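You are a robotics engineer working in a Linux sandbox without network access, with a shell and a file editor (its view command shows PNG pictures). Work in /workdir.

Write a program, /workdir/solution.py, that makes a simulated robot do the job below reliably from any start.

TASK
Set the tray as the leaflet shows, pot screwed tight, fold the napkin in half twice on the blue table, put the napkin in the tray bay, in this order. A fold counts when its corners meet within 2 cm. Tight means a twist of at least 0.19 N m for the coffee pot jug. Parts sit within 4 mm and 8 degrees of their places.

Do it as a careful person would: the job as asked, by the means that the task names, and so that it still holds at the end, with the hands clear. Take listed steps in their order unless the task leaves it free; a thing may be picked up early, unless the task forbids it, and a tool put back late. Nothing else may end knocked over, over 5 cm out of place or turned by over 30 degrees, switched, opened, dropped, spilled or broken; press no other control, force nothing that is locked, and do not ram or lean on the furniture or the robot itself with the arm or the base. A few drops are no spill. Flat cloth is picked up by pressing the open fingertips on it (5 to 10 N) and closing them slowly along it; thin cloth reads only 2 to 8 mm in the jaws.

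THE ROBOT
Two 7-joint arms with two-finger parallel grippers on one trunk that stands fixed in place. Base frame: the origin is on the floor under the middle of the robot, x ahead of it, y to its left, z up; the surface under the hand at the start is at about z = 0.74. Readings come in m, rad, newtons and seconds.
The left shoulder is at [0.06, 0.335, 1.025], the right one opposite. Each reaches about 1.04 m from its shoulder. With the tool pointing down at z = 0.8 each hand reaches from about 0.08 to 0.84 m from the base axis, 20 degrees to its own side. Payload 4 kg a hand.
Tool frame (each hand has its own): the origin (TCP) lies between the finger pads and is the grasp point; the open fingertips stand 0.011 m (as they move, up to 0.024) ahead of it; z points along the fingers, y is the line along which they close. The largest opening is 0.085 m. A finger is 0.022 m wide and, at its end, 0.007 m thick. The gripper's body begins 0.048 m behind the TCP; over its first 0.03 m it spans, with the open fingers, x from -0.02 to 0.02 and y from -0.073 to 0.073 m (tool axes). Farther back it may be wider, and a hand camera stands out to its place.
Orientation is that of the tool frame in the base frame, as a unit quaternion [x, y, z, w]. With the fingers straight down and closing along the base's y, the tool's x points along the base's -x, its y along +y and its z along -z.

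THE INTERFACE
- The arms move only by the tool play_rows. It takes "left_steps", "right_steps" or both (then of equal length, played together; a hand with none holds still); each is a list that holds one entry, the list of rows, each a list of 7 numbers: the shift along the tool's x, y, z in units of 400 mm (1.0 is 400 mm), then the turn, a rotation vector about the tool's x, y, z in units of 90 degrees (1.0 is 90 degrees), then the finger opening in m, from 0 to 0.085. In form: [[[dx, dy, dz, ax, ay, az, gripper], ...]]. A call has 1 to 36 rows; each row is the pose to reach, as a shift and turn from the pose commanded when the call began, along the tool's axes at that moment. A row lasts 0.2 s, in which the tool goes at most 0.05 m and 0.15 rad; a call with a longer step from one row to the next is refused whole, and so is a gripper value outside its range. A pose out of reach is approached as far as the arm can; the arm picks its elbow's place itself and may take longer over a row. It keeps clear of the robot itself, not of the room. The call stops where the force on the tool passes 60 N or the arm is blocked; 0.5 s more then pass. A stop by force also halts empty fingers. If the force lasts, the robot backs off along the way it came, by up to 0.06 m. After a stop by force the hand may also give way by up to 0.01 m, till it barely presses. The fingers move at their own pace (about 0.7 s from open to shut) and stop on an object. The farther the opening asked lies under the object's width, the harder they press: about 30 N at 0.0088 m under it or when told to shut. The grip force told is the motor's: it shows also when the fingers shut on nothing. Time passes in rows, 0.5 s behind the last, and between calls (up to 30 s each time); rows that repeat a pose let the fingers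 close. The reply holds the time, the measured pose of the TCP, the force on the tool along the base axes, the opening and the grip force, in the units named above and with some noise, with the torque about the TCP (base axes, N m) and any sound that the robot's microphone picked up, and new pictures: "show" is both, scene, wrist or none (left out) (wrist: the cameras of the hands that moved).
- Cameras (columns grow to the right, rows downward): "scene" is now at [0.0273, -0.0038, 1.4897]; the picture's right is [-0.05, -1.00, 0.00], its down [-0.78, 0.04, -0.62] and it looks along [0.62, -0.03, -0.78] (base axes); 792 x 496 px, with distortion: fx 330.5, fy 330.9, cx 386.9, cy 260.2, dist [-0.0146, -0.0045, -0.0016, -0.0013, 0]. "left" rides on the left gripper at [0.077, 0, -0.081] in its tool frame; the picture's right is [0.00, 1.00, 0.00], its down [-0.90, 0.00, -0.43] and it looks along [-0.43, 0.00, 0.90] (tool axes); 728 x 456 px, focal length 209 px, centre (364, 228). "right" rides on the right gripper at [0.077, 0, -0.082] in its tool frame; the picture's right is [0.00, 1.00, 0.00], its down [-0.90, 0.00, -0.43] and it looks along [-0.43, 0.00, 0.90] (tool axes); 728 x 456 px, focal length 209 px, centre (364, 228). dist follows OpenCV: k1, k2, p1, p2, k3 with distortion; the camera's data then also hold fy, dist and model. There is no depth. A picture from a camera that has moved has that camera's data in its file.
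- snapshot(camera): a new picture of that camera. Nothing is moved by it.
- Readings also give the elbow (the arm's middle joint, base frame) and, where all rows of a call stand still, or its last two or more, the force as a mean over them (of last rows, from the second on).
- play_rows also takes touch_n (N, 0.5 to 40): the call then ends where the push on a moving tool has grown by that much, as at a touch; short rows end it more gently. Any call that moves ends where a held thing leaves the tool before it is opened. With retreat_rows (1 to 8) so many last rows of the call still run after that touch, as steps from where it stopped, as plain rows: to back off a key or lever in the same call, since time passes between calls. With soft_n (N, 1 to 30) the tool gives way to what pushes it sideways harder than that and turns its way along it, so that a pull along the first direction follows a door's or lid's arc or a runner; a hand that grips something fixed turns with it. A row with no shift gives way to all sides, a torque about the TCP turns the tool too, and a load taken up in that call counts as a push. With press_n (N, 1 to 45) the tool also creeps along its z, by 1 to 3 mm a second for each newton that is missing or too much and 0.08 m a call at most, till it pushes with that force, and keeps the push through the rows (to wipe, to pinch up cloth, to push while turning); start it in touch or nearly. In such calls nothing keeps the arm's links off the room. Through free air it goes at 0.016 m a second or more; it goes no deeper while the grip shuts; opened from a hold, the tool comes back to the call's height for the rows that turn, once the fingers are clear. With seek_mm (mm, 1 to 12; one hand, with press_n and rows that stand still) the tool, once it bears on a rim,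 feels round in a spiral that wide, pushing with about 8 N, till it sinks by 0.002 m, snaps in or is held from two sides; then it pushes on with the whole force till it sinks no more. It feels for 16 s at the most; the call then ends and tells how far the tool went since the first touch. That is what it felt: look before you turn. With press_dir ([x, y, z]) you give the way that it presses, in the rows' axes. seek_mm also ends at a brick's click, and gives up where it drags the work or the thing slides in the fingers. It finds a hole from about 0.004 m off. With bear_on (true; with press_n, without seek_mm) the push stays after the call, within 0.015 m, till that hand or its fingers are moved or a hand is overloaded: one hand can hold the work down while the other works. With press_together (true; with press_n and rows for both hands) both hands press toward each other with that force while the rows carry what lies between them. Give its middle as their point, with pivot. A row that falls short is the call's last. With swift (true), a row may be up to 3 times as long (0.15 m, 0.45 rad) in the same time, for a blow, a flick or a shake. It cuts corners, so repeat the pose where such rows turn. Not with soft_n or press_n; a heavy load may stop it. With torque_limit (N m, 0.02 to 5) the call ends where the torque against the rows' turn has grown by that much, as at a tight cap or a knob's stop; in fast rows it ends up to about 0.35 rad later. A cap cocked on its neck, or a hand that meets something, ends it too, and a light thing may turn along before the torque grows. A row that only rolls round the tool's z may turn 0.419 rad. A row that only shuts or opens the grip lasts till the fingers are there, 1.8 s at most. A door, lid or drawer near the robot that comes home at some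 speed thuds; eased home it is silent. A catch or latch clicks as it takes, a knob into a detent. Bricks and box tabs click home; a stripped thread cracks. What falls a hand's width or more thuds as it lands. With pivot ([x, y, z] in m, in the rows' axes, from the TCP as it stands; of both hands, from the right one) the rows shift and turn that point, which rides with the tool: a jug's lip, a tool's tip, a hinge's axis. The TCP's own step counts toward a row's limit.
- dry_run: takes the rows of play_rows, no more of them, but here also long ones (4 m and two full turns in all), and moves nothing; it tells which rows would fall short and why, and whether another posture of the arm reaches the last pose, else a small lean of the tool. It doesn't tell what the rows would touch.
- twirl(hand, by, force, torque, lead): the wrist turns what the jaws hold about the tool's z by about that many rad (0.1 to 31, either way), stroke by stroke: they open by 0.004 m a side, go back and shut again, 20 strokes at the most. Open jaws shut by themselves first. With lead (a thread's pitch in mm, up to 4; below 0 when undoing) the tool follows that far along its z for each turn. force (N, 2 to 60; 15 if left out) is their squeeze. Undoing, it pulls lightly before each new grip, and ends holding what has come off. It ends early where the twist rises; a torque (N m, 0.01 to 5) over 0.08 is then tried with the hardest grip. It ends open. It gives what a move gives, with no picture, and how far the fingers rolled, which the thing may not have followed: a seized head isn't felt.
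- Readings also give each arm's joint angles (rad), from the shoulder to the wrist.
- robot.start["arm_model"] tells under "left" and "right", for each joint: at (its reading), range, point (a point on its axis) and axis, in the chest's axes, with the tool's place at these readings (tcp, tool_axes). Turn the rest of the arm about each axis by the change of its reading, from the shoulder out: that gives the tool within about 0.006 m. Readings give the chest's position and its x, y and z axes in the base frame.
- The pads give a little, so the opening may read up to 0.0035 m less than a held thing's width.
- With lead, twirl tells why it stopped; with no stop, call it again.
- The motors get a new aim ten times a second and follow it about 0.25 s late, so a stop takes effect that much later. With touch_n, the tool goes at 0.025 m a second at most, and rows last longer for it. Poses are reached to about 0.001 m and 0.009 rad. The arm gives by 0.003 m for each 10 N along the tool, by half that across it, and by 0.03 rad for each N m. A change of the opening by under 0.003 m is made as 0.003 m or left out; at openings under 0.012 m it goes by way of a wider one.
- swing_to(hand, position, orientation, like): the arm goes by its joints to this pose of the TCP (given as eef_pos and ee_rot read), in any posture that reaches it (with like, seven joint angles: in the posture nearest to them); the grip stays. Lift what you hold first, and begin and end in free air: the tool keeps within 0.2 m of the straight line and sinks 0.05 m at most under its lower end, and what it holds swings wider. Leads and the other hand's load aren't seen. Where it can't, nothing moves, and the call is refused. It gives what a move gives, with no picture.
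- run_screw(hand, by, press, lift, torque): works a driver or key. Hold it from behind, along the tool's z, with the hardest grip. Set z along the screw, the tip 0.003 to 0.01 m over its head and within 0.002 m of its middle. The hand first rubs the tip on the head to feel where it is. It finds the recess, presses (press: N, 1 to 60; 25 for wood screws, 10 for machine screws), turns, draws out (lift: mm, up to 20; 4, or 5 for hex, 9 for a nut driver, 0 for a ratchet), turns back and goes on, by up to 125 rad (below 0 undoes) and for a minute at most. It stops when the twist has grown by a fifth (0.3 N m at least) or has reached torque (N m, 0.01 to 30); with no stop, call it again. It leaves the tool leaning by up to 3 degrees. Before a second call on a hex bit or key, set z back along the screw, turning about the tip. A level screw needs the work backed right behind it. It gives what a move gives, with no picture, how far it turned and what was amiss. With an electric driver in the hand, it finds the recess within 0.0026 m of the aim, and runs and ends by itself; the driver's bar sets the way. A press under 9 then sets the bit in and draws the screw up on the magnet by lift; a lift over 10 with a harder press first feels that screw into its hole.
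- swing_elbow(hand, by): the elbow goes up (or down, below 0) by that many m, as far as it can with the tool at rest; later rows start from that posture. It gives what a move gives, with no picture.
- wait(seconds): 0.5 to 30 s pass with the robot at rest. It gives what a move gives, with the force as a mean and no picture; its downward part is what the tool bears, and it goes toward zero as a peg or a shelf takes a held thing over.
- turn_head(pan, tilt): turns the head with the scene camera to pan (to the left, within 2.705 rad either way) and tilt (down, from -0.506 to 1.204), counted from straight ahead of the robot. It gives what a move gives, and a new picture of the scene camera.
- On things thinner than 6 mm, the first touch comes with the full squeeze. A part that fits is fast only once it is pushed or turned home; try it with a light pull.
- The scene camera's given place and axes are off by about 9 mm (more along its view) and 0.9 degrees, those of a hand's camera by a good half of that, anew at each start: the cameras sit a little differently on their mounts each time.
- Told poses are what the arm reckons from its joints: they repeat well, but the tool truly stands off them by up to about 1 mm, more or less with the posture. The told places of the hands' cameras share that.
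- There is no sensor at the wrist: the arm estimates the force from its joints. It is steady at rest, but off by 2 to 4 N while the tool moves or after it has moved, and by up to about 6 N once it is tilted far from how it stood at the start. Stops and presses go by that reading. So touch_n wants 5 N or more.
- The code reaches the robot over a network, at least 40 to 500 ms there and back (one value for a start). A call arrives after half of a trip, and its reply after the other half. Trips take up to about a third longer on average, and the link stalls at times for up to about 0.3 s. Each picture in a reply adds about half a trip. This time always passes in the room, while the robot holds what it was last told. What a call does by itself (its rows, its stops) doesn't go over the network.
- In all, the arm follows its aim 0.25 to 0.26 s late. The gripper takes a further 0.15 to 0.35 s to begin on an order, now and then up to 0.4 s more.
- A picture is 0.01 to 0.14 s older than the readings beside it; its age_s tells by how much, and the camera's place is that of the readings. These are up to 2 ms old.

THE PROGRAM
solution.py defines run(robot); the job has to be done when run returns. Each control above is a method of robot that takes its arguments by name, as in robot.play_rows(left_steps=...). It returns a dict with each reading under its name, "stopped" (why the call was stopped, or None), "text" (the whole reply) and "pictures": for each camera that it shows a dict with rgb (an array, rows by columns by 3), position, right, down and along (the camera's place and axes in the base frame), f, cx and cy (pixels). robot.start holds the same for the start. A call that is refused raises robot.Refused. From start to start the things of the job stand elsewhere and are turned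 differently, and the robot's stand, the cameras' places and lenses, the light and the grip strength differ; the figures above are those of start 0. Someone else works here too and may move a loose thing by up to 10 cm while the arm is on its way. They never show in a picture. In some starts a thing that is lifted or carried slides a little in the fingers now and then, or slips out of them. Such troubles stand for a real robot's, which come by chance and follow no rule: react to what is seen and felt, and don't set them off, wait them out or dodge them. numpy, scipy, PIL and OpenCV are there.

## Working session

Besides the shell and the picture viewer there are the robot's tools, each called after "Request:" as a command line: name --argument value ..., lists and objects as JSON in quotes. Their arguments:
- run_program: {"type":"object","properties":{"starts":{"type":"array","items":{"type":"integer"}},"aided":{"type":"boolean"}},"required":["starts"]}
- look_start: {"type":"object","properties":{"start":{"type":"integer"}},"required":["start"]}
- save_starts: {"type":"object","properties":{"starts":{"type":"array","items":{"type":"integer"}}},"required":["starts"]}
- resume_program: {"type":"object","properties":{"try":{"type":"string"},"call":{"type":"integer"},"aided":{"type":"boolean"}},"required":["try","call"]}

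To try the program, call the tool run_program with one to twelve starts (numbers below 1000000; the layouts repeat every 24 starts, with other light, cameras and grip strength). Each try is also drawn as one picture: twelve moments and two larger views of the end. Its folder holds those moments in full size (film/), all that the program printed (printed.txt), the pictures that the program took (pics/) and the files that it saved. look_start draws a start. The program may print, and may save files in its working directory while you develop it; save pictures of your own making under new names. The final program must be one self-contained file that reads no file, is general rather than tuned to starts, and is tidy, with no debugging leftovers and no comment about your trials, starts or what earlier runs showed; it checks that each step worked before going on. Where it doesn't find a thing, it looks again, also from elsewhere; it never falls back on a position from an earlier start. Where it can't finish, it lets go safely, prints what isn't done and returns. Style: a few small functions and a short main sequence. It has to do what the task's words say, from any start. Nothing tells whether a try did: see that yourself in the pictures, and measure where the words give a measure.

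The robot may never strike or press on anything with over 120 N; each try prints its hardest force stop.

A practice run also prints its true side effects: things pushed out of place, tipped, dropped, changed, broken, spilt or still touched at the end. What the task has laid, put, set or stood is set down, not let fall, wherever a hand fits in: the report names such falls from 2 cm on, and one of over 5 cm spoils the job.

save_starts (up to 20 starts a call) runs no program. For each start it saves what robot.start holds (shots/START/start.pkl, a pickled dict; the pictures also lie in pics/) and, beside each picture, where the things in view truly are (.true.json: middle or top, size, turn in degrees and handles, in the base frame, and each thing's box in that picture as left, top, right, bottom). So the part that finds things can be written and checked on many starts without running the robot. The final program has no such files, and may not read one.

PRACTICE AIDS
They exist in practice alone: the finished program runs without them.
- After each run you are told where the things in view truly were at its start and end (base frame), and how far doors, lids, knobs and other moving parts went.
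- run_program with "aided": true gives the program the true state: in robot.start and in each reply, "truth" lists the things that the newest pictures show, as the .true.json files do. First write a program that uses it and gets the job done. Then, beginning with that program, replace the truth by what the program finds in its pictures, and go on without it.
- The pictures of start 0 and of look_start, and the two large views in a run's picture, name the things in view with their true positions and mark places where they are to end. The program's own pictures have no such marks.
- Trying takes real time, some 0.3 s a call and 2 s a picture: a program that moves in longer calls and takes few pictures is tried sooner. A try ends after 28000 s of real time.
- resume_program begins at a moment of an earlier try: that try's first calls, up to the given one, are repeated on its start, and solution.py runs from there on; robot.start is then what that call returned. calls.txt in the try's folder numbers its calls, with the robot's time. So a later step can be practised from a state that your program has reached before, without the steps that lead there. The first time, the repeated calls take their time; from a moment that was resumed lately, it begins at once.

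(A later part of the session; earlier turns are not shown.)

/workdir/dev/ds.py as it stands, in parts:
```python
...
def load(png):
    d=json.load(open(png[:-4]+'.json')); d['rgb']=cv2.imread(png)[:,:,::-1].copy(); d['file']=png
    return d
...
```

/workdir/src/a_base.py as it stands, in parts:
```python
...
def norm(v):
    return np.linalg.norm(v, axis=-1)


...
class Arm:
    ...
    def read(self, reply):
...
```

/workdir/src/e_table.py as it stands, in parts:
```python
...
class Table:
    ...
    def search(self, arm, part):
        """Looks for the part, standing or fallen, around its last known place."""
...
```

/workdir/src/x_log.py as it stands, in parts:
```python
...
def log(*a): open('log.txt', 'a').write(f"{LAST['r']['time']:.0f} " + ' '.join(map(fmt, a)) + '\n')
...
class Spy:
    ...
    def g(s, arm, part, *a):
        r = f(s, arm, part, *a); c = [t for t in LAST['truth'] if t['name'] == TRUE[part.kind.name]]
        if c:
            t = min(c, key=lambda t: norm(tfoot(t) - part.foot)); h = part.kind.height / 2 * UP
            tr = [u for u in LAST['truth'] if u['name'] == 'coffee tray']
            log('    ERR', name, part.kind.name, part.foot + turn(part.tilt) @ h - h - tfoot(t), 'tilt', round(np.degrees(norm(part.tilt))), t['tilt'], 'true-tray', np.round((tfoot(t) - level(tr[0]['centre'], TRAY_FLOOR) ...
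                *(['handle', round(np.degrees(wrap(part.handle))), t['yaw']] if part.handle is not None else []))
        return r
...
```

Request:
run_program --starts '[1035,1061,1042,1050,1051,1085,1066,1075]' --aided true

```text
start 1035: the program ran to its end; ended at 209 s after 79 calls; force stops 0; side effects: none; picture: runs/051_start1035/film.png
truly, at the start (base frame, m): coffee pot boiler middle [0.829, -0.126, 0.772], turned -115.0 degrees; coffee funnel middle [0.52, -0.388, 0.779], turned -96.0 degrees; filter gasket middle [0.512, -0.458, 0.762], turned -96.0 degrees; coffee pot lid middle [0.722, -0.093, 0.757], turned -93.0 degrees; demitasse middle [0.642, -0.683, 0.762], turned 11.0 degrees; demitasse middle [0.537, -0.553, 0.762], turned 161.0 degrees; blue sugar bowl middle [0.548, -0.074, 0.758], turned -85.0 degrees; sugar bowl lid middle [0.624, -0.128, 0.755], turned -107.0 degrees; coffee pot jug middle [0.529, -0.2, 0.775], turned 96.0 degrees; napkin middle [0.678, 0.186, 0.74], its own corners [[0.57, 0.38, 0.741], [0.487, 0.089, 0.741], [0.778, 0.0, 0.741], [0.86, 0.291, 0.742]], 100% lying open; blue table top [0.815, -0.15, 0.74], turned -90.0 degrees; tray bay top [0.72, -0.482, 0.745], turned -90.0 degrees; funnel rest middle [0.516, -0.423, 0.759], turned -96.0 degrees
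truly, at the end (base frame, m): coffee pot boiler middle [0.829, -0.126, 0.772], turned -115.0 degrees; coffee funnel middle [0.52, -0.388, 0.779], turned -96.0 degrees; filter gasket middle [0.512, -0.458, 0.762], turned -96.0 degrees; coffee pot lid middle [0.722, -0.093, 0.757], turned -93.0 degrees; demitasse middle [0.642, -0.683, 0.762], turned 11.0 degrees; demitasse middle [0.537, -0.553, 0.762], turned 161.0 degrees; blue sugar bowl middle [0.548, -0.074, 0.758], turned -85.0 degrees; sugar bowl lid middle [0.624, -0.128, 0.755], turned -107.0 degrees; coffee pot jug middle [0.529, -0.2, 0.775], turned 96.0 degrees; napkin middle [0.71, -0.496, 0.756], its own corners [[0.642, -0.563, 0.755], [0.645, -0.564, 0.756], [0.651, -0.562, 0.753], [0.655, -0.562, 0.76]], 21% lying open; blue table top [0.815, -0.15, 0.74], turned -90.0 degrees; tray bay top [0.72, -0.482, 0.745], turned -90.0 degrees; coffee tray middle [0.72, -0.4, 0.75], turned -90.0 degrees; funnel rest middle [0.516, -0.423, 0.759], turned -96.0 degrees; coffee tray leaflet middle [0.999, -0.43, 0.873], turned -102.0 degrees
{'near': 0.0005, 'second': array([-0.011, -0.008,  0.   ])} square 15 g[-2 3 5][-7 4 2] | bay 13  |

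start 1061: the program ran to its end; ended at 183 s after 79 calls; force stops 0; side effects: none; picture: runs/051_start1061/film.png
truly, at the start (base frame, m): coffee pot boiler middle [0.7, -0.075, 0.772], turned -90.0 degrees; coffee funnel middle [0.425, -0.244, 0.779], turned -86.0 degrees; filter gasket middle [0.43, -0.314, 0.762], turned -86.0 degrees; coffee pot lid middle [0.603, -0.097, 0.757], turned -91.0 degrees; demitasse middle [0.455, -0.478, 0.762], turned -108.0 degrees; demitasse middle [0.472, -0.63, 0.762], turned 56.0 degrees; blue sugar bowl middle [0.847, -0.047, 0.758], turned 162.0 degrees; sugar bowl lid middle [0.548, -0.012, 0.755], turned -84.0 degrees; coffee pot jug middle [0.41, -0.106, 0.775], turned 100.0 degrees; napkin middle [0.571, 0.205, 0.74], its own corners [[0.374, 0.306, 0.741], [0.467, 0.019, 0.741], [0.758, 0.107, 0.741], [0.664, 0.394, 0.742]], 100% lying open; blue table top [0.715, -0.1, 0.74], turned -90.0 degrees; tray bay top [0.62, -0.432, 0.745], turned -90.0 degrees; funnel rest middle [0.427, -0.279, 0.759], turned -86.0 degrees; coffee tray middle [0.62, -0.35, 0.75], turned -90.0 degrees
truly, at the end (base frame, m): coffee pot boiler middle [0.7, -0.075, 0.772], turned -90.0 degrees; coffee funnel middle [0.425, -0.244, 0.779], turned -86.0 degrees; filter gasket middle [0.43, -0.314, 0.762], turned -86.0 degrees; coffee pot lid middle [0.603, -0.097, 0.757], turned -91.0 degrees; demitasse middle [0.455, -0.478, 0.762], turned -108.0 degrees; demitasse middle [0.472, -0.63, 0.762], turned 56.0 degrees; blue sugar bowl middle [0.847, -0.047, 0.758], turned 162.0 degrees; sugar bowl lid middle [0.548, -0.012, 0.755], turned -84.0 degrees; coffee pot jug middle [0.41, -0.106, 0.775], turned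 100.0 degrees; napkin middle [0.613, -0.444, 0.749], its own corners [[0.542, -0.52, 0.748], [0.545, -0.517, 0.747], [0.548, -0.514, 0.747], [0.55, -0.515, 0.751]], 26% lying open; blue table top [0.715, -0.1, 0.74], turned -90.0 degrees; tray bay top [0.62, -0.432, 0.745], turned -90.0 degrees; coffee tray middle [0.62, -0.35, 0.75], turned -90.0 degrees; funnel rest middle [0.427, -0.279, 0.759], turned -86.0 degrees; coffee tray leaflet middle [0.889, -0.34, 0.873], turned -96.0 degrees
{'near': 0.0012, 'second': array([-0.011,  0.   ,  0.   ])} square 12 g[-3 6 6][-6 6 1] | bay 9  |

start 1042: the program ran to its end; ended at 179 s after 79 calls; force stops 0; side effects: none; picture: runs/051_start1042/film.png
truly, at the start (base frame, m): coffee pot boiler middle [0.891, -0.11, 0.772], turned -92.0 degrees; coffee funnel middle [0.482, -0.268, 0.779], turned -85.0 degrees; filter gasket middle [0.488, -0.338, 0.762], turned -85.0 degrees; coffee pot lid middle [0.698, -0.054, 0.757], turned -78.0 degrees; demitasse middle [0.488, -0.432, 0.762], turned -109.0 degrees; demitasse middle [0.472, -0.583, 0.762], turned 137.0 degrees; blue sugar bowl middle [0.481, -0.033, 0.758], turned -105.0 degrees; sugar bowl lid middle [0.615, -0.082, 0.755], turned -90.0 degrees; coffee pot jug middle [0.473, -0.139, 0.775], turned -22.0 degrees; napkin middle [0.696, 0.169, 0.74], its own corners [[0.542, 0.329, 0.741], [0.537, 0.027, 0.741], [0.84, 0.015, 0.741], [0.846, 0.317, 0.742]], 100% lying open; blue table top [0.765, -0.1, 0.74], turned -90.0 degrees; tray bay top [0.67, -0.432, 0.745], turned -90.0 degrees; funnel rest middle [0.485, -0.303, 0.759], turned -85.0 degrees; coffee tray middle [0.67, -0.35, 0.75], turned -90.0 degrees; coffee tray leaflet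 middle [0.912, -0.403, 0.873], turned -88.0 degrees
truly, at the end (base frame, m): coffee pot boiler middle [0.891, -0.11, 0.772], turned -92.0 degrees; coffee funnel middle [0.482, -0.268, 0.779], turned -85.0 degrees; filter gasket middle [0.488, -0.338, 0.762], turned -85.0 degrees; coffee pot lid middle [0.698, -0.054, 0.757], turned -78.0 degrees; demitasse middle [0.488, -0.432, 0.762], turned -109.0 degrees; demitasse middle [0.472, -0.583, 0.762], turned 137.0 degrees; blue sugar bowl middle [0.481, -0.033, 0.758], turned -105.0 degrees; sugar bowl lid middle [0.615, -0.082, 0.755], turned -90.0 degrees; coffee pot jug middle [0.473, -0.139, 0.775], turned -22.0 degrees; napkin middle [0.666, -0.449, 0.753], its own corners [[0.594, -0.517, 0.749], [0.599, -0.517, 0.748], [0.607, -0.514, 0.747], [0.6, -0.515, 0.757]], 24% lying open; blue table top [0.765, -0.1, 0.74], turned -90.0 degrees; tray bay top [0.67, -0.432, 0.745], turned -90.0 degrees; coffee tray middle [0.67, -0.35, 0.75], turned -90.0 degrees; funnel rest middle [0.485, -0.303, 0.759], turned -85.0 degrees; coffee tray leaflet middle [0.912, -0.403, 0.873], turned -88.0 degrees
{'near': 0.0012, 'second': array([-0.011,  0.   ,  0.   ])} square 11 g[-3 4 6][-7 7 1] | bay 13  |

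start 1050: the program ran to its end; ended at 201 s after 87 calls; force stops 0; side effects: none; picture: runs/051_start1050/film.png
truly, at the start (base frame, m): coffee pot boiler middle [0.805, -0.078, 0.772], turned -114.0 degrees; coffee funnel middle [0.531, -0.25, 0.779], turned -102.0 degrees; filter gasket middle [0.516, -0.319, 0.762], turned -102.0 degrees; coffee pot lid middle [0.7, -0.08, 0.757], turned -90.0 degrees; demitasse middle [0.554, -0.439, 0.762], turned 45.0 degrees; demitasse middle [0.651, -0.594, 0.762], turned 28.0 degrees; blue sugar bowl middle [0.525, -0.021, 0.758], turned -159.0 degrees; sugar bowl lid middle [0.624, -0.097, 0.755], turned -89.0 degrees; coffee pot jug middle [0.518, -0.13, 0.775], turned -11.0 degrees; napkin middle [0.686, 0.198, 0.74], its own corners [[0.523, 0.349, 0.741], [0.535, 0.047, 0.741], [0.839, 0.053, 0.741], [0.827, 0.355, 0.742]], 100% lying open; blue table top [0.815, -0.1, 0.74], turned -90.0 degrees; tray bay top [0.72, -0.432, 0.745], turned -90.0 degrees; funnel rest middle [0.524, -0.284, 0.759], turned -102.0 degrees; coffee tray middle [0.72, -0.35, 0.75], turned -90.0 degrees
truly, at the end (base frame, m): coffee pot boiler middle [0.805, -0.078, 0.772], turned -114.0 degrees; coffee funnel middle [0.531, -0.25, 0.779], turned -102.0 degrees; filter gasket middle [0.516, -0.319, 0.762], turned -102.0 degrees; coffee pot lid middle [0.7, -0.08, 0.757], turned -90.0 degrees; demitasse middle [0.554, -0.439, 0.762], turned 45.0 degrees; demitasse middle [0.651, -0.594, 0.762], turned 28.0 degrees; blue sugar bowl middle [0.525, -0.021, 0.758], turned -159.0 degrees; sugar bowl lid middle [0.624, -0.097, 0.755], turned -89.0 degrees; coffee pot jug middle [0.518, -0.13, 0.775],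 turned -11.0 degrees; napkin middle [0.716, -0.45, 0.751], its own corners [[0.643, -0.516, 0.749], [0.644, -0.517, 0.747], [0.649, -0.512, 0.747], [0.652, -0.517, 0.753]], 26% lying open; blue table top [0.815, -0.1, 0.74], turned -90.0 degrees; tray bay top [0.72, -0.432, 0.745], turned -90.0 degrees; coffee tray middle [0.72, -0.35, 0.75], turned -90.0 degrees; funnel rest middle [0.524, -0.284, 0.759], turned -102.0 degrees; coffee tray leaflet middle [1.01, -0.255, 0.873], turned -89.0 degrees
{'near': 0.0012, 'second': array([-0.011,  0.   ,  0.   ])} square 14 g[-4 5 3][-7 6 3] | bay 10  |

start 1051: the program ran to its end; ended at 207 s after 79 calls; force stops 0; side effects: none; picture: runs/051_start1051/film.png
truly, at the start (base frame, m): coffee pot boiler middle [0.836, -0.073, 0.772], turned -102.0 degrees; coffee funnel middle [0.496, -0.315, 0.779], turned -97.0 degrees; filter gasket middle [0.487, -0.384, 0.762], turned -97.0 degrees; coffee pot lid middle [0.714, -0.078, 0.757], turned -68.0 degrees; demitasse middle [0.477, -0.476, 0.762], turned 150.0 degrees; demitasse middle [0.616, -0.626, 0.762], turned 51.0 degrees; blue sugar bowl middle [0.471, -0.034, 0.758], turned -80.0 degrees; sugar bowl lid middle [0.579, -0.07, 0.755], turned -172.0 degrees; coffee pot jug middle [0.487, -0.141, 0.775], turned 89.0 degrees; napkin middle [0.606, 0.219, 0.74], its own corners [[0.447, 0.374, 0.741], [0.452, 0.071, 0.741], [0.755, 0.07, 0.741], [0.751, 0.372, 0.742]], 100% lying open; blue table top [0.765, -0.1, 0.74], turned -90.0 degrees; tray bay top [0.67, -0.432, 0.745], turned -90.0 degrees; funnel rest middle [0.491, -0.35, 0.759], turned -97.0 degrees; coffee tray middle [0.67, -0.35, 0.75], turned -90.0 degrees
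truly, at the end (base frame, m): coffee pot boiler middle [0.836, -0.073, 0.772], turned -102.0 degrees; coffee funnel middle [0.496, -0.315, 0.779], turned -97.0 degrees; filter gasket middle [0.487, -0.384, 0.762], turned -97.0 degrees; coffee pot lid middle [0.714, -0.078, 0.757], turned -68.0 degrees; demitasse middle [0.477, -0.476, 0.762], turned 150.0 degrees; demitasse middle [0.616, -0.626, 0.762], turned 51.0 degrees; blue sugar bowl middle [0.471, -0.034, 0.758], turned -80.0 degrees; sugar bowl lid middle [0.579, -0.07, 0.755], turned -172.0 degrees; coffee pot jug middle [0.487, -0.141, 0.775], turned 89.0 degrees; napkin middle [0.658, -0.442, 0.754], its own corners [[0.588, -0.509, 0.748], [0.589, -0.51, 0.748], [0.597, -0.508, 0.747], [0.598, -0.509, 0.754]], 24% lying open; blue table top [0.765, -0.1, 0.74], turned -90.0 degrees; tray bay top [0.67, -0.432, 0.745], turned -90.0 degrees; coffee tray middle [0.67, -0.35, 0.75], turned -90.0 degrees; funnel rest middle [0.491, -0.35, 0.759], turned -97.0 degrees
{'near': 0.0012, 'second': array([-0.011, -0.008,  0.   ])} square 19 g[-2 5 5][-7 5 1] | bay 11  |

start 1085: the program ran to its end; ended at 206 s after 79 calls; force stops 0; side effects: none; picture: runs/051_start1085/film.png
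truly, at the start (base frame, m): coffee pot boiler middle [0.7, -0.075, 0.772], turned -90.0 degrees; coffee funnel middle [0.425, -0.244, 0.779], turned -86.0 degrees; filter gasket middle [0.43, -0.314, 0.762], turned -86.0 degrees; coffee pot lid middle [0.603, -0.097, 0.757], turned -91.0 degrees; demitasse middle [0.455, -0.478, 0.762], turned -108.0 degrees; demitasse middle [0.472, -0.63, 0.762], turned 56.0 degrees; blue sugar bowl middle [0.847, -0.047, 0.758], turned 162.0 degrees; sugar bowl lid middle [0.548, -0.012, 0.755], turned -84.0 degrees; coffee pot jug middle [0.41, -0.106, 0.775], turned 100.0 degrees; napkin middle [0.571, 0.205, 0.74], its own corners [[0.374, 0.306, 0.741], [0.467, 0.019, 0.741], [0.758, 0.107, 0.741], [0.664, 0.394, 0.742]], 100% lying open; tray bay top [0.62, -0.432, 0.745], turned -90.0 degrees; funnel rest middle [0.427, -0.279, 0.759], turned -86.0 degrees; coffee tray middle [0.62, -0.35, 0.75], turned -90.0 degrees
truly, at the end (base frame, m): coffee pot boiler middle [0.7, -0.075, 0.772], turned -90.0 degrees; coffee funnel middle [0.425, -0.244, 0.779], turned -86.0 degrees; filter gasket middle [0.43, -0.314, 0.762], turned -86.0 degrees; coffee pot lid middle [0.603, -0.097, 0.757], turned -91.0 degrees; demitasse middle [0.455, -0.478, 0.762], turned -108.0 degrees; demitasse middle [0.472, -0.63, 0.762], turned 56.0 degrees; blue sugar bowl middle [0.847, -0.047, 0.758], turned 162.0 degrees; sugar bowl lid middle [0.548, -0.012, 0.755], turned -84.0 degrees; coffee pot jug middle [0.41, -0.106, 0.775], turned 100.0 degrees; napkin middle [0.616, -0.441, 0.752], its own corners [[0.547, -0.52, 0.748], [0.545, -0.512, 0.747], [0.55, -0.505, 0.747], [0.552, -0.505, 0.752]], 25% lying open; blue table top [0.715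, -0.1, 0.74], turned -90.0 degrees; tray bay top [0.62, -0.432, 0.745], turned -90.0 degrees; coffee tray middle [0.62, -0.35, 0.75], turned -90.0 degrees; funnel rest middle [0.427, -0.279, 0.759], turned -86.0 degrees; coffee tray leaflet middle [0.889, -0.34, 0.873], turned -96.0 degrees
{'near': 0.0005, 'second': array([-0.011,  0.   ,  0.   ])} square 15 g[-3 4 5][-7 6 0] | bay 16  |

start 1066: the program ran to its end; ended at 196 s after 79 calls; force stops 0; side effects: none; picture: runs/051_start1066/film.png
truly, at the start (base frame, m): coffee pot boiler middle [0.891, -0.11, 0.772], turned -92.0 degrees; coffee funnel middle [0.482, -0.268, 0.779], turned -85.0 degrees; filter gasket middle [0.488, -0.338, 0.762], turned -85.0 degrees; coffee pot lid middle [0.698, -0.054, 0.757], turned -78.0 degrees; demitasse middle [0.488, -0.432, 0.762], turned -109.0 degrees; demitasse middle [0.472, -0.583, 0.762], turned 137.0 degrees; blue sugar bowl middle [0.481, -0.033, 0.758], turned -105.0 degrees; sugar bowl lid middle [0.615, -0.082, 0.755], turned -90.0 degrees; coffee pot jug middle [0.473, -0.139, 0.775], turned -22.0 degrees; napkin middle [0.696, 0.169, 0.74], its own corners [[0.542, 0.329, 0.741], [0.537, 0.027, 0.741], [0.84, 0.015, 0.741], [0.846, 0.317, 0.742]], 100% lying open; blue table top [0.765, -0.1, 0.74], turned -90.0 degrees; tray bay top [0.67, -0.432, 0.745], turned -90.0 degrees; funnel rest middle [0.485, -0.303, 0.759], turned -85.0 degrees; coffee tray middle [0.67, -0.35, 0.75], turned -90.0 degrees
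truly, at the end (base frame, m): coffee pot boiler middle [0.891, -0.11, 0.772], turned -92.0 degrees; coffee funnel middle [0.482, -0.268, 0.779], turned -85.0 degrees; filter gasket middle [0.488, -0.338, 0.762], turned -85.0 degrees; coffee pot lid middle [0.698, -0.054, 0.757], turned -78.0 degrees; demitasse middle [0.488, -0.432, 0.762], turned -109.0 degrees; demitasse middle [0.472, -0.583, 0.762], turned 137.0 degrees; blue sugar bowl middle [0.481, -0.033, 0.758], turned -105.0 degrees; sugar bowl lid middle [0.615, -0.082, 0.755], turned -90.0 degrees; coffee pot jug middle [0.473, -0.139, 0.775], turned -22.0 degrees; napkin middle [0.659, -0.447, 0.753], its own corners [[0.592, -0.515, 0.755], [0.589, -0.516, 0.754], [0.592, -0.513, 0.747], [0.602, -0.516, 0.76]], 23% lying open; blue table top [0.765, -0.1, 0.74], turned -90.0 degrees; tray bay top [0.67, -0.432, 0.745], turned -90.0 degrees; coffee tray middle [0.67, -0.35, 0.75], turned -90.0 degrees; funnel rest middle [0.485, -0.303, 0.759], turned -85.0 degrees; coffee tray leaflet middle [0.912, -0.403, 0.873], turned -88.0 degrees
{'near': 0.0012, 'second': array([-0.011,  0.   ,  0.   ])} square 17 g[-3 5 6][-8 4 2] | bay 16  |

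start 1075: the program ran to its end; ended at 174 s after 79 calls; force stops 0; side effects: none; picture: runs/051_start1075/film.png
truly, at the start (base frame, m): coffee pot boiler middle [0.836, -0.073, 0.772], turned -102.0 degrees; coffee funnel middle [0.496, -0.315, 0.779], turned -97.0 degrees; filter gasket middle [0.487, -0.384, 0.762], turned -97.0 degrees; coffee pot lid middle [0.714, -0.078, 0.757], turned -68.0 degrees; demitasse middle [0.477, -0.476, 0.762], turned 150.0 degrees; demitasse middle [0.616, -0.626, 0.762], turned 51.0 degrees; blue sugar bowl middle [0.471, -0.034, 0.758], turned -80.0 degrees; sugar bowl lid middle [0.579, -0.07, 0.755], turned -172.0 degrees; coffee pot jug middle [0.487, -0.141, 0.775], turned 89.0 degrees; napkin middle [0.606, 0.219, 0.74], its own corners [[0.447, 0.374, 0.741], [0.452, 0.071, 0.741], [0.755, 0.07, 0.741], [0.751, 0.372, 0.742]], 100% lying open; blue table top [0.765, -0.1, 0.74], turned -90.0 degrees; tray bay top [0.67, -0.432, 0.745], turned -90.0 degrees; funnel rest middle [0.491, -0.35, 0.759], turned -97.0 degrees; coffee tray middle [0.67, -0.35, 0.75], turned -90.0 degrees
truly, at the end (base frame, m): coffee pot boiler middle [0.836, -0.073, 0.772], turned -102.0 degrees; coffee funnel middle [0.496, -0.315, 0.779], turned -97.0 degrees; filter gasket middle [0.487, -0.384, 0.762], turned -97.0 degrees; coffee pot lid middle [0.714, -0.078, 0.757], turned -68.0 degrees; demitasse middle [0.477, -0.476, 0.762], turned 150.0 degrees; demitasse middle [0.616, -0.626, 0.762], turned 51.0 degrees; blue sugar bowl middle [0.471, -0.034, 0.758], turned -80.0 degrees; sugar bowl lid middle [0.579, -0.07, 0.755], turned -172.0 degrees; coffee pot jug middle [0.487, -0.141, 0.775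], turned 89.0 degrees; napkin middle [0.665, -0.447, 0.753], its own corners [[0.596, -0.511, 0.749], [0.59, -0.512, 0.748], [0.6, -0.51, 0.747], [0.605, -0.518, 0.753]], 25% lying open; blue table top [0.765, -0.1, 0.74], turned -90.0 degrees; tray bay top [0.67, -0.432, 0.745], turned -90.0 degrees; coffee tray middle [0.67, -0.35, 0.75], turned -90.0 degrees; funnel rest middle [0.491, -0.35, 0.759], turned -97.0 degrees
{'near': 0.0012, 'second': array([-0.011,  0.   ,  0.   ])} square 21 g[-5 6 3][-8 7 0] | bay 16  |
```

```bash
cd /workdir; for d in runs/051_*; do echo $d; grep -h "P[012] \|strip top\|NOT OK" $d/log.txt | cut -c1-150; done
```

```text
runs/051_start1035
100 strip top-low R[-2 3 5] L[-7 4 2] over[18 20 13 20] z[-10 -5 -6 -4] seen-mean R[0 -1] L[-2 -1] sides[133 302 150 300]
110 NOT OK right [-2.6 -11.9 5.6] [0.96 1.24 -0.81 1 1.45 1.3 2.87] None
141 P0 S=29 x[-3 -4 -2 10] y[-1 3 -4 0] z[-8 -3 14 19] over[20] top 0.774
150 P1 S=17 x[-2 -3 -4 8] y[-2 2 0 0] z[-7 -2 2 7] over[21] top 0.774
156 P2 S=15 x[-1 -3 -4 8] y[-2 1 0 0] z[-7 -2 1 6] over[21] top 0.774
194 P0 S=13 x[2 -3 -6 7] y[2 -1 -1 0] z[15 17 17 20] over[-194] top 0.78
206 P1 S=13 x[3 -3 -6 7] y[1 -1 0 1] z[13 16 15 20] over[-194] top 0.78
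runs/051_start1042
93 strip top-low R[-3 4 6] L[-7 7 1] over[19 22 7 14] z[-7 -1 1 2] seen-mean R[2 -3] L[0 2] sides[145 307 153 298]
126 P0 S=13 x[1 -2 -5 5] y[-3 1 2 -1] z[-5 -1 2 8] over[22] top 0.766
132 P1 S=13 x[2 -1 -4 5] y[-3 1 2 -1] z[-5 -1 1 8] over[23] top 0.766
136 P2 S=11 x[1 -1 -4 5] y[-2 1 3 -1] z[-5 -1 0 6] over[23] top 0.766
168 P0 S=13 x[7 -1 -6 0] y[2 -1 -1 1] z[7 8 9 17] over[-194] top 0.784
177 P1 S=13 x[7 -1 -6 0] y[2 -1 -1 1] z[7 8 9 17] over[-194] top 0.784
runs/051_start1050
110 strip top-low R[-4 5 3] L[-7 6 3] over[17 21 13 20] z[-8 -5 -6 -3] seen-mean R[1 0] L[0 3] sides[134 305 153 301]
120 NOT OK right [-2.1 -10.7 5.6] [0.96 1.24 -0.81 0.99 1.46 1.3 2.87] None
148 P0 S=25 x[-2 -6 -2 9] y[-1 3 -3 2] z[-6 -2 12 17] over[19] top 0.763
154 P1 S=15 x[0 -4 -3 7] y[-3 0 0 1] z[-6 -2 3 7] over[21] top 0.762
158 P2 S=14 x[0 -4 -4 7] y[-2 1 1 -1] z[-6 -2 3 7] over[21] top 0.762
191 P0 S=10 x[2 -3 -4 5] y[3 -2 -1 -2] z[7 7 9 13] over[-193] top 0.771
200 P1 S=10 x[2 -3 -4 5] y[3 -2 -1 -2] z[7 7 9 13] over[-193] top 0.771
runs/051_start1051
86 NOT OK left [-1.2 -0.1 -5.2] [-0.46 0.79 -0.72 1.52 0.56 1.05 1.16] right [-2 -0.7 -7.8] [0.28 1.07 -0.87 1.02 0.65 1.17 0.6] None
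104 strip top-low R[-2 5 5] L[-7 5 1] over[18 20 13 20] z[-12 -7 -7 -6] seen-mean R[1 0] L[0 2] sides[140 304 150 301]
144 P0 S=32 x[-2 -4 -2 8] y[-4 0 4 1] z[-14 -9 13 17] over[22] top 0.772
151 P1 S=19 x[-1 -3 -4 6] y[-5 -1 6 0] z[-13 -7 2 5] over[23] top 0.772
158 P2 S=19 x[-1 -3 -4 7] y[-5 -1 6 0] z[-13 -7 1 4] over[24] top 0.772
194 P0 S=14 x[4 -3 -6 4] y[1 -1 0 1] z[7 9 15 21] over[-190] top 0.789
204 P1 S=11 x[4 -4 -5 5] y[1 -1 0 0] z[7 8 8 14] over[-190] top 0.788
runs/051_start1061
93 strip top-low R[-3 6 6] L[-6 6 1] over[19 22 14 20] z[-10 -4 -4 -3] seen-mean R[2 -1] L[0 3] sides[139 306 150 299]
128 P0 S=13 x[-1 -2 -4 6] y[-2 2 1 0] z[-8 -7 -7 3] over[20] top 0.772
133 P1 S=12 x[-1 -1 -4 5] y[-2 2 0 1] z[-8 -7 -7 3] over[20] top 0.772
138 P2 S=12 x[-1 -1 -3 5] y[-2 2 0 1] z[-7 -6 -7 3] over[21] top 0.772
173 P0 S=9 x[2 -1 -4 4] y[2 -1 -3 1] z[7 7 8 11] over[-191] top 0.767
181 P1 S=9 x[2 -1 -4 4] y[3 0 -3 2] z[7 7 8 11] over[-191] top 0.767
runs/051_start1066
101 strip top-low R[-3 5 6] L[-8 4 2] over[17 20 12 20] z[-11 -5 -6 -4] seen-mean R[0 0] L[-4 0] sides[136 303 150 298]
135 P0 S=27 x[-4 -6 -1 10] y[-2 1 1 -1] z[-10 -4 11 14] over[19] top 0.771
142 P1 S=17 x[-3 -5 -1 9] y[-2 0 4 -1] z[-9 -2 1 4] over[21] top 0.771
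148 P2 S=17 x[-3 -5 -1 9] y[-2 0 4 -3] z[-9 -3 -1 4] over[21] top 0.771
184 P0 S=15 x[-2 -5 -2 8] y[2 -2 0 -1] z[12 18 19 24] over[-191] top 0.777
193 P1 S=16 x[-2 -5 -2 8] y[2 -1 0 -1] z[7 14 15 20] over[-191] top 0.777
runs/051_start1075
85 strip top-low R[-5 6 3] L[-8 7 0] over[16 21 12 20] z[-9 -6 -6 -6] seen-mean R[-2 -3] L[-2 0] sides[133 306 151 298]
118 P0 S=24 x[-4 -8 1 11] y[1 4 -1 -4] z[-6 -3 8 11] over[18] top 0.765
124 P1 S=19 x[-3 -7 0 10] y[0 4 1 -5] z[-6 -2 1 3] over[19] top 0.765
129 P2 S=21 x[-3 -7 0 10] y[0 4 2 -7] z[-6 -2 1 4] over[19] top 0.765
146 NOT OK right [-0.1 2.2 -8.1] [0.17 0.91 -1.5 1.37 1.22 1.36 0.72] None
164 P0 S=16 x[2 -8 -2 7] y[3 1 2 -5] z[7 8 9 12] over[-195] top 0.777
172 P1 S=16 x[2 -8 -2 7] y[3 1 2 -5] z[7 8 9 13] over[-195] top 0.777
runs/051_start1085
105 strip top-low R[-3 4 5] L[-7 6 0] over[20 23 13 20] z[-10 -5 -2 -2] seen-mean R[3 2] L[0 5] sides[149 306 153 302]
142 P0 S=20 x[-1 -5 -1 6] y[-2 -1 -2 4] z[-10 -6 -4 8] over[20] top 0.769
149 P1 S=16 x[-1 -5 1 5] y[-1 0 -3 5] z[-11 -6 -4 3] over[20] top 0.769
155 P2 S=15 x[-1 -5 0 5] y[-1 0 -3 6] z[-10 -6 -4 3] over[20] top 0.769
193 P0 S=16 x[1 -3 -1 4] y[5 -1 -9 4] z[7 7 8 16] over[-193] top 0.765
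203 P1 S=16 x[1 -4 -2 3] y[5 -2 -10 5] z[7 7 8 12] over[-194] top 0.765
```

```bash
cd /workdir; cat > dev/s1.py <<'E'
import re,glob,sys,numpy as np
def grab(tags,runs):
    out=[]
    for d in runs:
        L=open(d+'/log.txt').read()
        for tag in tags:
            m=re.search(tag+r' S=\d+ x\[(.*?)\] y\[(.*?)\] z\[(.*?)\]',L)
            if m: out.append(np.array([list(map(float,g.split())) for g in m.groups()]).T); break
    return np.array(out)
runs=sorted(sum([glob.glob(f'/workdir/runs/{r}_*') for r in sys.argv[1:]],[]))
T=grab([' P1',' square'],runs); B=grab([' bay'],runs)
def S(C,dx,dy):
    C=C+np.array([[0,0,0],[0,0,0],[dx,dy,0],[dx,dy,0]]); return np.linalg.norm(C[:,:,None]-C[:,None],axis=-1).max((1,2))
print(len(T),len(B)); print('table mean',(T-T[:,:1]).mean(0).round(1).tolist()); print('bay mean',(B-B[:,:1]).mean(0).round(1).tolist())
for dx in (0,-1,-2,-3,-4):
    print(dx,*[f'| dy{dy} T {S(T,dx,dy).mean():.1f}/{np.sort(S(T,dx,dy))[-3:].mean():.1f} B {S(B,dx,dy).mean():.1f}/{np.sort(S(B,dx,dy))[-3:].mean():.1f}' for dy in (-2,-1,0,1)])
E
python dev/s1.py 049 051; python dev/s1.py 047
```

```text
16 16
table mean [[0.0, 0.0, 0.0], [-2.7, 3.8, 4.0], [-2.9, 3.9, 7.1], [6.6, 2.2, 12.6]]
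bay mean [[0.0, 0.0, 0.0], [-6.4, -2.7, 1.5], [-7.3, -3.5, 2.4], [1.2, -2.2, 6.9]]
0 | dy-2 T 16.4/19.9 B 14.0/17.4 | dy-1 T 16.5/19.8 B 13.7/16.9 | dy0 T 16.6/19.8 B 13.7/16.7 | dy1 T 16.8/19.9 B 13.6/16.5
-1 | dy-2 T 16.1/19.4 B 14.1/17.3 | dy-1 T 16.2/19.3 B 13.8/16.7 | dy0 T 16.3/19.4 B 13.6/16.6 | dy1 T 16.5/19.8 B 13.6/16.6
-2 | dy-2 T 15.8/18.9 B 14.3/17.8 | dy-1 T 15.9/18.9 B 13.9/17.3 | dy0 T 16.0/19.3 B 13.7/16.9 | dy1 T 16.2/19.8 B 13.6/16.9
-3 | dy-2 T 15.6/18.6 B 14.8/18.4 | dy-1 T 15.7/18.9 B 14.4/17.9 | dy0 T 15.9/19.4 B 14.0/17.6 | dy1 T 16.1/19.9 B 13.9/17.5
-4 | dy-2 T 15.5/18.6 B 15.3/19.1 | dy-1 T 15.7/19.1 B 14.9/18.5 | dy0 T 15.8/19.8 B 14.6/18.4 | dy1 T 16.1/20.4 B 14.3/18.4
8 8
table mean [[0.0, 0.0, 0.0], [-1.6, 4.2, 2.8], [9.6, 11.4, 4.9], [14.5, 11.9, 11.4]]
bay mean [[0.0, 0.0, 0.0], [-8.2, -3.1, -1.4], [-7.2, 29.9, 3.9], [10.1, 23.8, 4.8]]
0 | dy-2 T 29.0/55.0 B 46.9/104.2 | dy-1 T 29.1/55.2 B 46.9/104.6 | dy0 T 29.2/55.4 B 46.9/104.9 | dy1 T 29.4/55.6 B 47.0/105.2
-1 | dy-2 T 28.8/54.7 B 47.1/104.2 | dy-1 T 28.9/54.8 B 47.0/104.5 | dy0 T 29.0/55.0 B 47.0/104.9 | dy1 T 29.2/55.3 B 47.1/105.2
-2 | dy-2 T 28.6/54.3 B 47.3/104.2 | dy-1 T 28.7/54.5 B 47.2/104.5 | dy0 T 28.9/54.7 B 47.2/104.9 | dy1 T 29.0/54.9 B 47.3/105.2
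-3 | dy-2 T 28.6/54.0 B 47.6/104.5 | dy-1 T 28.6/54.2 B 47.6/104.8 | dy0 T 28.8/54.4 B 47.5/105.0 | dy1 T 29.0/54.6 B 47.6/105.3
-4 | dy-2 T 28.5/53.8 B 48.0/104.8 | dy-1 T 28.6/53.9 B 47.9/105.1 | dy0 T 28.8/54.1 B 47.9/105.3 | dy1 T 29.0/54.4 B 47.9/105.6
```

```bash
cd /workdir; for d in runs/051_* runs/049_* runs/047_*; do echo $d $(grep -h -o "'near': [0-9.]*" $d/log.txt) $(grep -h "pinch" $d/log.txt | cut -d' ' -f2-) $(grep -h "hover" $d/log.txt | grep -o "err.*top") $(grep -h "scooped" $d/log.txt | cut -d' ' -f3-); done
```

```text
runs/051_start1035 'near': 0.0005 pinch [2.7 2.4] err [1 -4 4 -6 2 0 -1 1] top [2.4] [4.1]
runs/051_start1042 'near': 0.0012 pinch [3.7 2.1] err [-1 0 3 -1 3 1 0 2] top [2.1] [3.9]
runs/051_start1050 'near': 0.0012 pinch [1.9 3] err [0 -2 2 -4 3 3 0 3] top [1.9] [3.7]
runs/051_start1051 'near': 0.0012 pinch [3.5 3.5] err [0 -2 3 -4 3 4 -1 3] top [2.4] [4.4]
runs/051_start1061 'near': 0.0012 pinch [2.4 2] err [0 -2 3 -2 3 2 0 2] top [2] [3.2]
runs/051_start1066 'near': 0.0012 pinch [2.9 2.3] err [1 -3 5 -5 0 1 -1 2] top [2.3] [4.4]
runs/051_start1075 'near': 0.0012 pinch [2.2 3.6] err [0 -3 6 -5 2 2 -1 1] top [2.2] [4]
runs/051_start1085 'near': 0.0005 pinch [2.3 2.3] err [0 -1 2 -1 3 3 4 3] top [2.1] [3.1]
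runs/049_start1010 pinch [3.9 2.5] err [-1 -3 2 -4 2 2 -1 3] top [2] [3.6]
runs/049_start1011 pinch [3.9 2] err [0 -3 1 -4 3 1 0 2] top [2.5] [3.9]
runs/049_start1012 pinch [2.3 2.3] err [-1 -1 2 -2 4 4 -2 3] top [1.9] [3]
runs/049_start1017 pinch [2.3 3.9] err [0 -1 4 -2 2 2 0 1] top [2.3] [3.9]
runs/049_start1024 pinch [2.4 2.4] err [-2 -5 4 -5 2 3 -1 2] top [2] [5.2]
runs/049_start1026 pinch [2.8 2] err [0 -3 3 -4 3 2 0 2] top [2] [3.6]
runs/049_start1029 pinch [2.9 2.4] err [1 -2 2 -2 3 1 1 0] top [1.9] [3.2]
runs/049_start1030 pinch [3.6 4.3] err [1 -1 5 -2 2 1 -2 1] top [2.4] [4.1]
runs/047_start243 pinch [1.9 3.6] err [2 -3 3 -5 3 1 -1 2] top [1.9] [4]
runs/047_start245 pinch [3.6 4.3] err [2 -1 3 -1 3 1 0 -1] top [2.3] [3.2]
runs/047_start250 pinch [2.8 2.4] err [1 -1 3 -2 3 1 0 2] top [2.4] [3.2]
runs/047_start258 pinch [2.2 2.2] err [-1 -2 2 -4 3 2 -1 1] top [0.076] [2.2] [2.2] [3.2]
runs/047_start267 pinch [3.3 3] err [0 -2 1 -4 4 2 0 2] top [1.9] [3.7]
runs/047_start269 pinch [2.5 2.1] err [1 -3 4 -3 1 2 -1 0] top [2.1] [3.2]
runs/047_start274 pinch [2.5 2.2] err [-1 -2 2 -3 1 1 -2 2] top [2.2] [3.2]
runs/047_start282 pinch [1.9 2.5] err [0 -2 1 -3 4 3 0 3] top [1.9] [5.3]
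```

```bash
cd /workdir; python - <<'E'
import json,glob,numpy as np
for d in sorted(glob.glob('runs/04[1-9]_*')+glob.glob('runs/05*')):
    try: r=json.load(open(d+'/rec.json'))
    except: continue
    first={}; last={}; done=set(); held=set()
    for x in r:
        names=[t['name'] for t in x['truth']]
        for t in x['truth']:
            n=t['name']
            if n in('blue table','tray bay') or 'centre' not in t: continue
            c=np.array(t['centre'])
            if n=='demitasse':
                k=[k for k in first if k.startswith('dem') and np.linalg.norm(first[k]-c)<.02]
                if k: last[k[0]]=x['t']; continue
                if x['t']<35: first['dem%d'%len(first)]=c; continue
                if abs(c[2]-.762)<.001 and t['tilt']<3 and 'dem' not in done: done.add('dem'); print(d,'cup at',c,x['t'],x['tag'],np.round(x['p'],2), {k:(first[k].tolist(),last.get(k)) for k in first if k.startswith('dem')})
                continue
            if n not in first: first[n]=c; last[n]=x['t']; continue
            if n in done: continue
            if np.linalg.norm(c-first[n])>.015:
                done.add(n)
                if abs(c[2]-first[n][2])<.001 and x['tag'] not in('find_held','put_in_bay','fold_second') and n!='napkin' and '048' not in d: print(d,n,(c-first[n]).round(3),'between',round(last[n]),round(x['t']),x['tag'])
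            else: last[n]=x['t']
E
```

```text
runs/041_start101 cup at [ 0.41  -0.56   0.762] 366.4 find [ 0.45 -0.48  0.84] {'dem4': ([0.455, -0.478, 0.762], 357.8), 'dem5': ([0.472, -0.63, 0.762], 357.8)}
runs/042_start106 coffee pot jug [ 0.01  -0.058  0.   ] between 32 65 take_napkin
runs/043_start173 sugar bowl lid [ 0.087 -0.015  0.   ] between 79 87 push_over_edge
runs/046_start49 coffee pot boiler [ 0.059 -0.001  0.   ] between 31 47 find
runs/046_start56 coffee pot boiler [-0.012 -0.096  0.   ] between 48 59 look_around
runs/048_start61 cup at [ 0.535 -0.235  0.762] 352.6 look_around [ 0.52 -0.32  0.94] {'dem4': ([0.548, -0.308, 0.762], 313.5), 'dem5': ([0.496, -0.399, 0.762], 339.7)}
runs/048_start62 cup at [ 0.508 -0.38   0.762] 287.9 look_around [ 0.43 -0.45  0.94] {'dem4': ([0.458, -0.308, 0.762], 254.4), 'dem5': ([0.508, -0.46, 0.762], 276.6)}
runs/048_start63 cup at [ 0.497 -0.346  0.762] 338.3 look_around [ 0.45 -0.41  0.94] {'dem4': ([0.533, -0.533, 0.762], 338.3), 'dem5': ([0.479, -0.383, 0.762], 326.7)}
runs/048_start65 cup at [ 0.514 -0.361  0.762] 364.9 look_around [ 0.46 -0.43  0.94] {'dem4': ([0.504, -0.384, 0.762], 354.7), 'dem5': ([0.489, -0.55, 0.762], 354.7)}
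runs/049_start1030 coffee pot lid [0.064 0.006 0.   ] between 277 281 find
runs/050_start1032 coffee pot boiler [ 0.058 -0.018  0.   ] between 32 47 find
runs/050_start1032 coffee pot jug [ 0.03  -0.013  0.   ] between 569 580 look_around
runs/050_start1032 coffee pot lid [-0.016  0.02   0.   ] between 699 706 find
runs/050_start1032 cup at [ 0.583 -0.216  0.762] 934.6 look_around [ 0.56 -0.31  0.94] {'dem4': ([0.522, -0.329, 0.762], 922.4), 'dem5': ([0.596, -0.519, 0.762], 922.4)}
runs/050_start1033 sugar bowl lid [ 0.01  -0.034  0.   ] between 462 474 look_around
runs/050_start1033 cup at [ 0.519 -0.299  0.762] 522.9 look_around [ 0.48 -0.38  0.94] {'dem4': ([0.499, -0.344, 0.762], 511.6), 'dem5': ([0.492, -0.431, 0.762], 511.6)}
runs/050_start1037 blue sugar bowl [-0.068 -0.135  0.   ] between 268 282 look_around
runs/050_start1037 sugar bowl lid [ 0.027 -0.071  0.   ] between 351 363 look_around
runs/050_start1038 coffee funnel [ 0.1   -0.116  0.   ] between 112 124 look_around
runs/050_start1038 blue sugar bowl [ 0.014 -0.058  0.   ] between 442 454 look_around
runs/050_start1038 sugar bowl lid [ 0.048 -0.09   0.   ] between 522 535 look_around
runs/050_start1038 cup at [ 0.531 -0.302  0.762] 598.2 look_around [ 0.49 -0.39  0.94] {'dem4': ([0.497, -0.379, 0.762], 586.9), 'dem5': ([0.53, -0.546, 0.762], 586.9)}
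runs/050_start1039 cup at [ 0.453 -0.363  0.762] 327.9 look_around [ 0.42 -0.42  0.94] {'dem4': ([0.485, -0.318, 0.762], 321.4), 'dem5': ([0.556, -0.485, 0.762], 321.4)}
runs/050_start1043 coffee pot lid [-0.03  -0.043  0.   ] between 267 278 look_around
runs/050_start1043 blue sugar bowl [ 0.059 -0.045  0.   ] between 322 334 look_around
runs/050_start1044 blue sugar bowl [ 0.057 -0.08   0.   ] between 265 277 look_around
runs/050_start1044 sugar bowl lid [0.015 0.023 0.   ] between 265 277 look_around
```

```bash
cd /workdir; python - <<'E'
import re,glob,numpy as np,collections
D=collections.defaultdict(list); H=collections.defaultdict(list); F=collections.defaultdict(list); W=collections.defaultdict(list); M=collections.defaultdict(list); S=collections.defaultdict(list)
for d in sorted(glob.glob('runs/04[69]_*')+glob.glob('runs/050_*')):
    if '1032' in d: continue
    L=open(d+'/log.txt').read()
    for m in re.finditer(r'ERR find ([a-z ]+) \[.*\n\d+ off ([a-z ]+) \[(.*?)\]',L):
        v=np.array(list(map(float,m.group(3).split())))
        if abs(v).max()>0.25 or 1: D[m.group(2)].append(v)
    for m in re.finditer(r'down ([a-z ]+) high (\S+)',L): H[m.group(1)].append(float(m.group(2))*1e3)
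    for m in re.finditer(r'  held ([a-z ]+) (\d\S+)',L): F[m.group(1)].append(float(m.group(2)))
    for m in re.finditer(r'grip ([a-z ]+) lean.* w (\S+)',L): W[m.group(1)].append(float(m.group(2))*1e3)
    first=L.split('stock')[0]; rest=L.split('stock',1)[1]
    for m in re.finditer(r'  fit ([a-z ]+) (\d\S+)',first): S[m.group(1)].append(float(m.group(2)))
    for m in re.finditer(r'  fit ([a-z ]+) (\d\S+)',rest): M[m.group(1)].append(float(m.group(2)))
for k in D:
    v=np.array(D[k]); n=np.sort(np.linalg.norm(v*[1,1,.6],axis=1))
    print(k,len(v),'z mean',v[:,2].mean().round(1),'top',n[-5:].round(1),'high',np.sort(H[k])[[0,-4,-3,-2,-1]].round(1),'held',np.sort(F[k])[:3].round(2),'w',np.sort(W[k])[[0,1,-2,-1]].round(1),'fit',np.sort(M[k])[:4].round(2),'survey',np.sort(S[k])[:3].round(2))
E
```

```text
Traceback (most recent call last):
  File "<stdin>", line 12, in <module>
IndexError: list index out of range
```

```bash
cd /workdir; cat > dev/s2.py <<'E'
import re,glob,sys,numpy as np,collections
D,H,F,W,M,S=[collections.defaultdict(list) for _ in range(6)]
for d in sorted(sum([glob.glob(f'/workdir/runs/{r}_*') for r in sys.argv[1:]],[])):
    if '1032' in d: continue
    L=open(d+'/log.txt').read()
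    for m in re.finditer(r'(?:ERR find |  fit |  handle ).*\n\d+ off ([a-z ]+) \[(.*?)\]',L): D[m.group(1)].append(list(map(float,m.group(2).split())))
    for m in re.finditer(r'down ([a-z ]+) high (\S+)',L): H[m.group(1)].append(float(m.group(2))*1e3)
    for m in re.finditer(r'  held ([a-z ]+) (\d\S+)',L): F[m.group(1)].append(float(m.group(2)))
    for m in re.finditer(r'grip ([a-z ]+) lean.* w (\S+)',L): W[m.group(1)].append(float(m.group(2))*1e3)
    for m in re.finditer(r'(\d+)   fit ([a-z ]+) (\d\S+)',L): (S if m.group(1)==L.split()[0] else M)[m.group(2)].append(float(m.group(3)))
for k in D:
    v=np.array(D[k]); n=np.sort(np.linalg.norm(v*[1,1,.6],axis=1))
    print(k,len(v),'z',v[:,2].mean().round(1),'off',n[-5:].round(1),'high',np.sort(H[k])[[0,-4,-3,-2,-1]].round(1),'held',np.sort(F[k])[:3].round(2),'w',np.sort(W[k])[[0,1,-2,-1]].round(1),'fit',np.sort(M[k])[:4].round(2),'survey',np.sort(S[k])[:3].round(2))
E
python dev/s2.py 046 049 050
```

```text
boiler 23 z 1.2 off [1.5 1.5 1.5 1.6 2.6] high [-1.7  2.3  2.7  3.1 10.1] held [0.3  0.32 0.33] w [-0.8 -0.8  0.9  0.9] fit [0.3  0.31 0.32 0.32] survey [0.22 0.22 0.23]
funnel 22 z 2.7 off [2.6 2.7 2.9 3.  3.2] high [-0.2  7.9  8.2  8.6  9.6] held [0.38 0.38 0.39] w [-1.3 -1.2  0.1  0.4] fit [0.39 0.4  0.41 0.42] survey [0.55 0.59 0.6 ]
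gasket 23 z 1.1 off [1.6 1.8 1.8 2.1 2.4] high [-2.4  1.   1.1  1.4  2.4] held [0.34 0.35 0.36] w [-5.3 -4.2 -2.  -1.9] fit [0.33 0.38 0.4  0.4 ] survey [0.32 0.34 0.35]
jug 23 z 0.2 off [1.  1.1 1.2 1.6 1.6] high [-1.6  1.1  1.8  2.   4.3] held [0.36 0.36 0.36] w [-2.7 -2.6 -0.1  0. ] fit [0.34 0.35 0.36 0.36] survey [0.36 0.39 0.39]
pot lid 23 z 0.8 off [1.2 1.2 1.3 1.4 1.6] high [-0.9  2.   2.1  2.3  2.7] held [0.39 0.39 0.4 ] w [1.5 1.5 2.1 2.1] fit [0.06 0.37 0.4  0.4 ] survey [0.44 0.44 0.44]
sugar bowl 21 z -0.5 off [1.3 1.4 1.4 1.7 2.1] high [-3.2  1.9  2.2  2.4  2.6] held [0.44 0.49 0.51] w [-1.7 -1.6 -0.3 -0.3] fit [0.41 0.49 0.51 0.52] survey [0.33 0.34 0.35]
bowl lid 21 z -0.2 off [1.5 1.5 1.7 1.7 2.5] high [-3.5 -0.5  0.2  0.6  0.7] held [0.32 0.34 0.37] w [-0.5 -0.5  0.   0.1] fit [0.06 0.43 0.43 0.44] survey [0.37 0.39 0.41]
cup 44 z 0.8 off [1.5 1.5 1.6 1.8 1.8] high [-2.6  1.9  2.2  2.2 12.1] held [0.36 0.37 0.39] w [-2.7 -2.6  0.   0. ] fit [0.05 0.5  0.51 0.51] survey [0.43 0.44 0.45]
```

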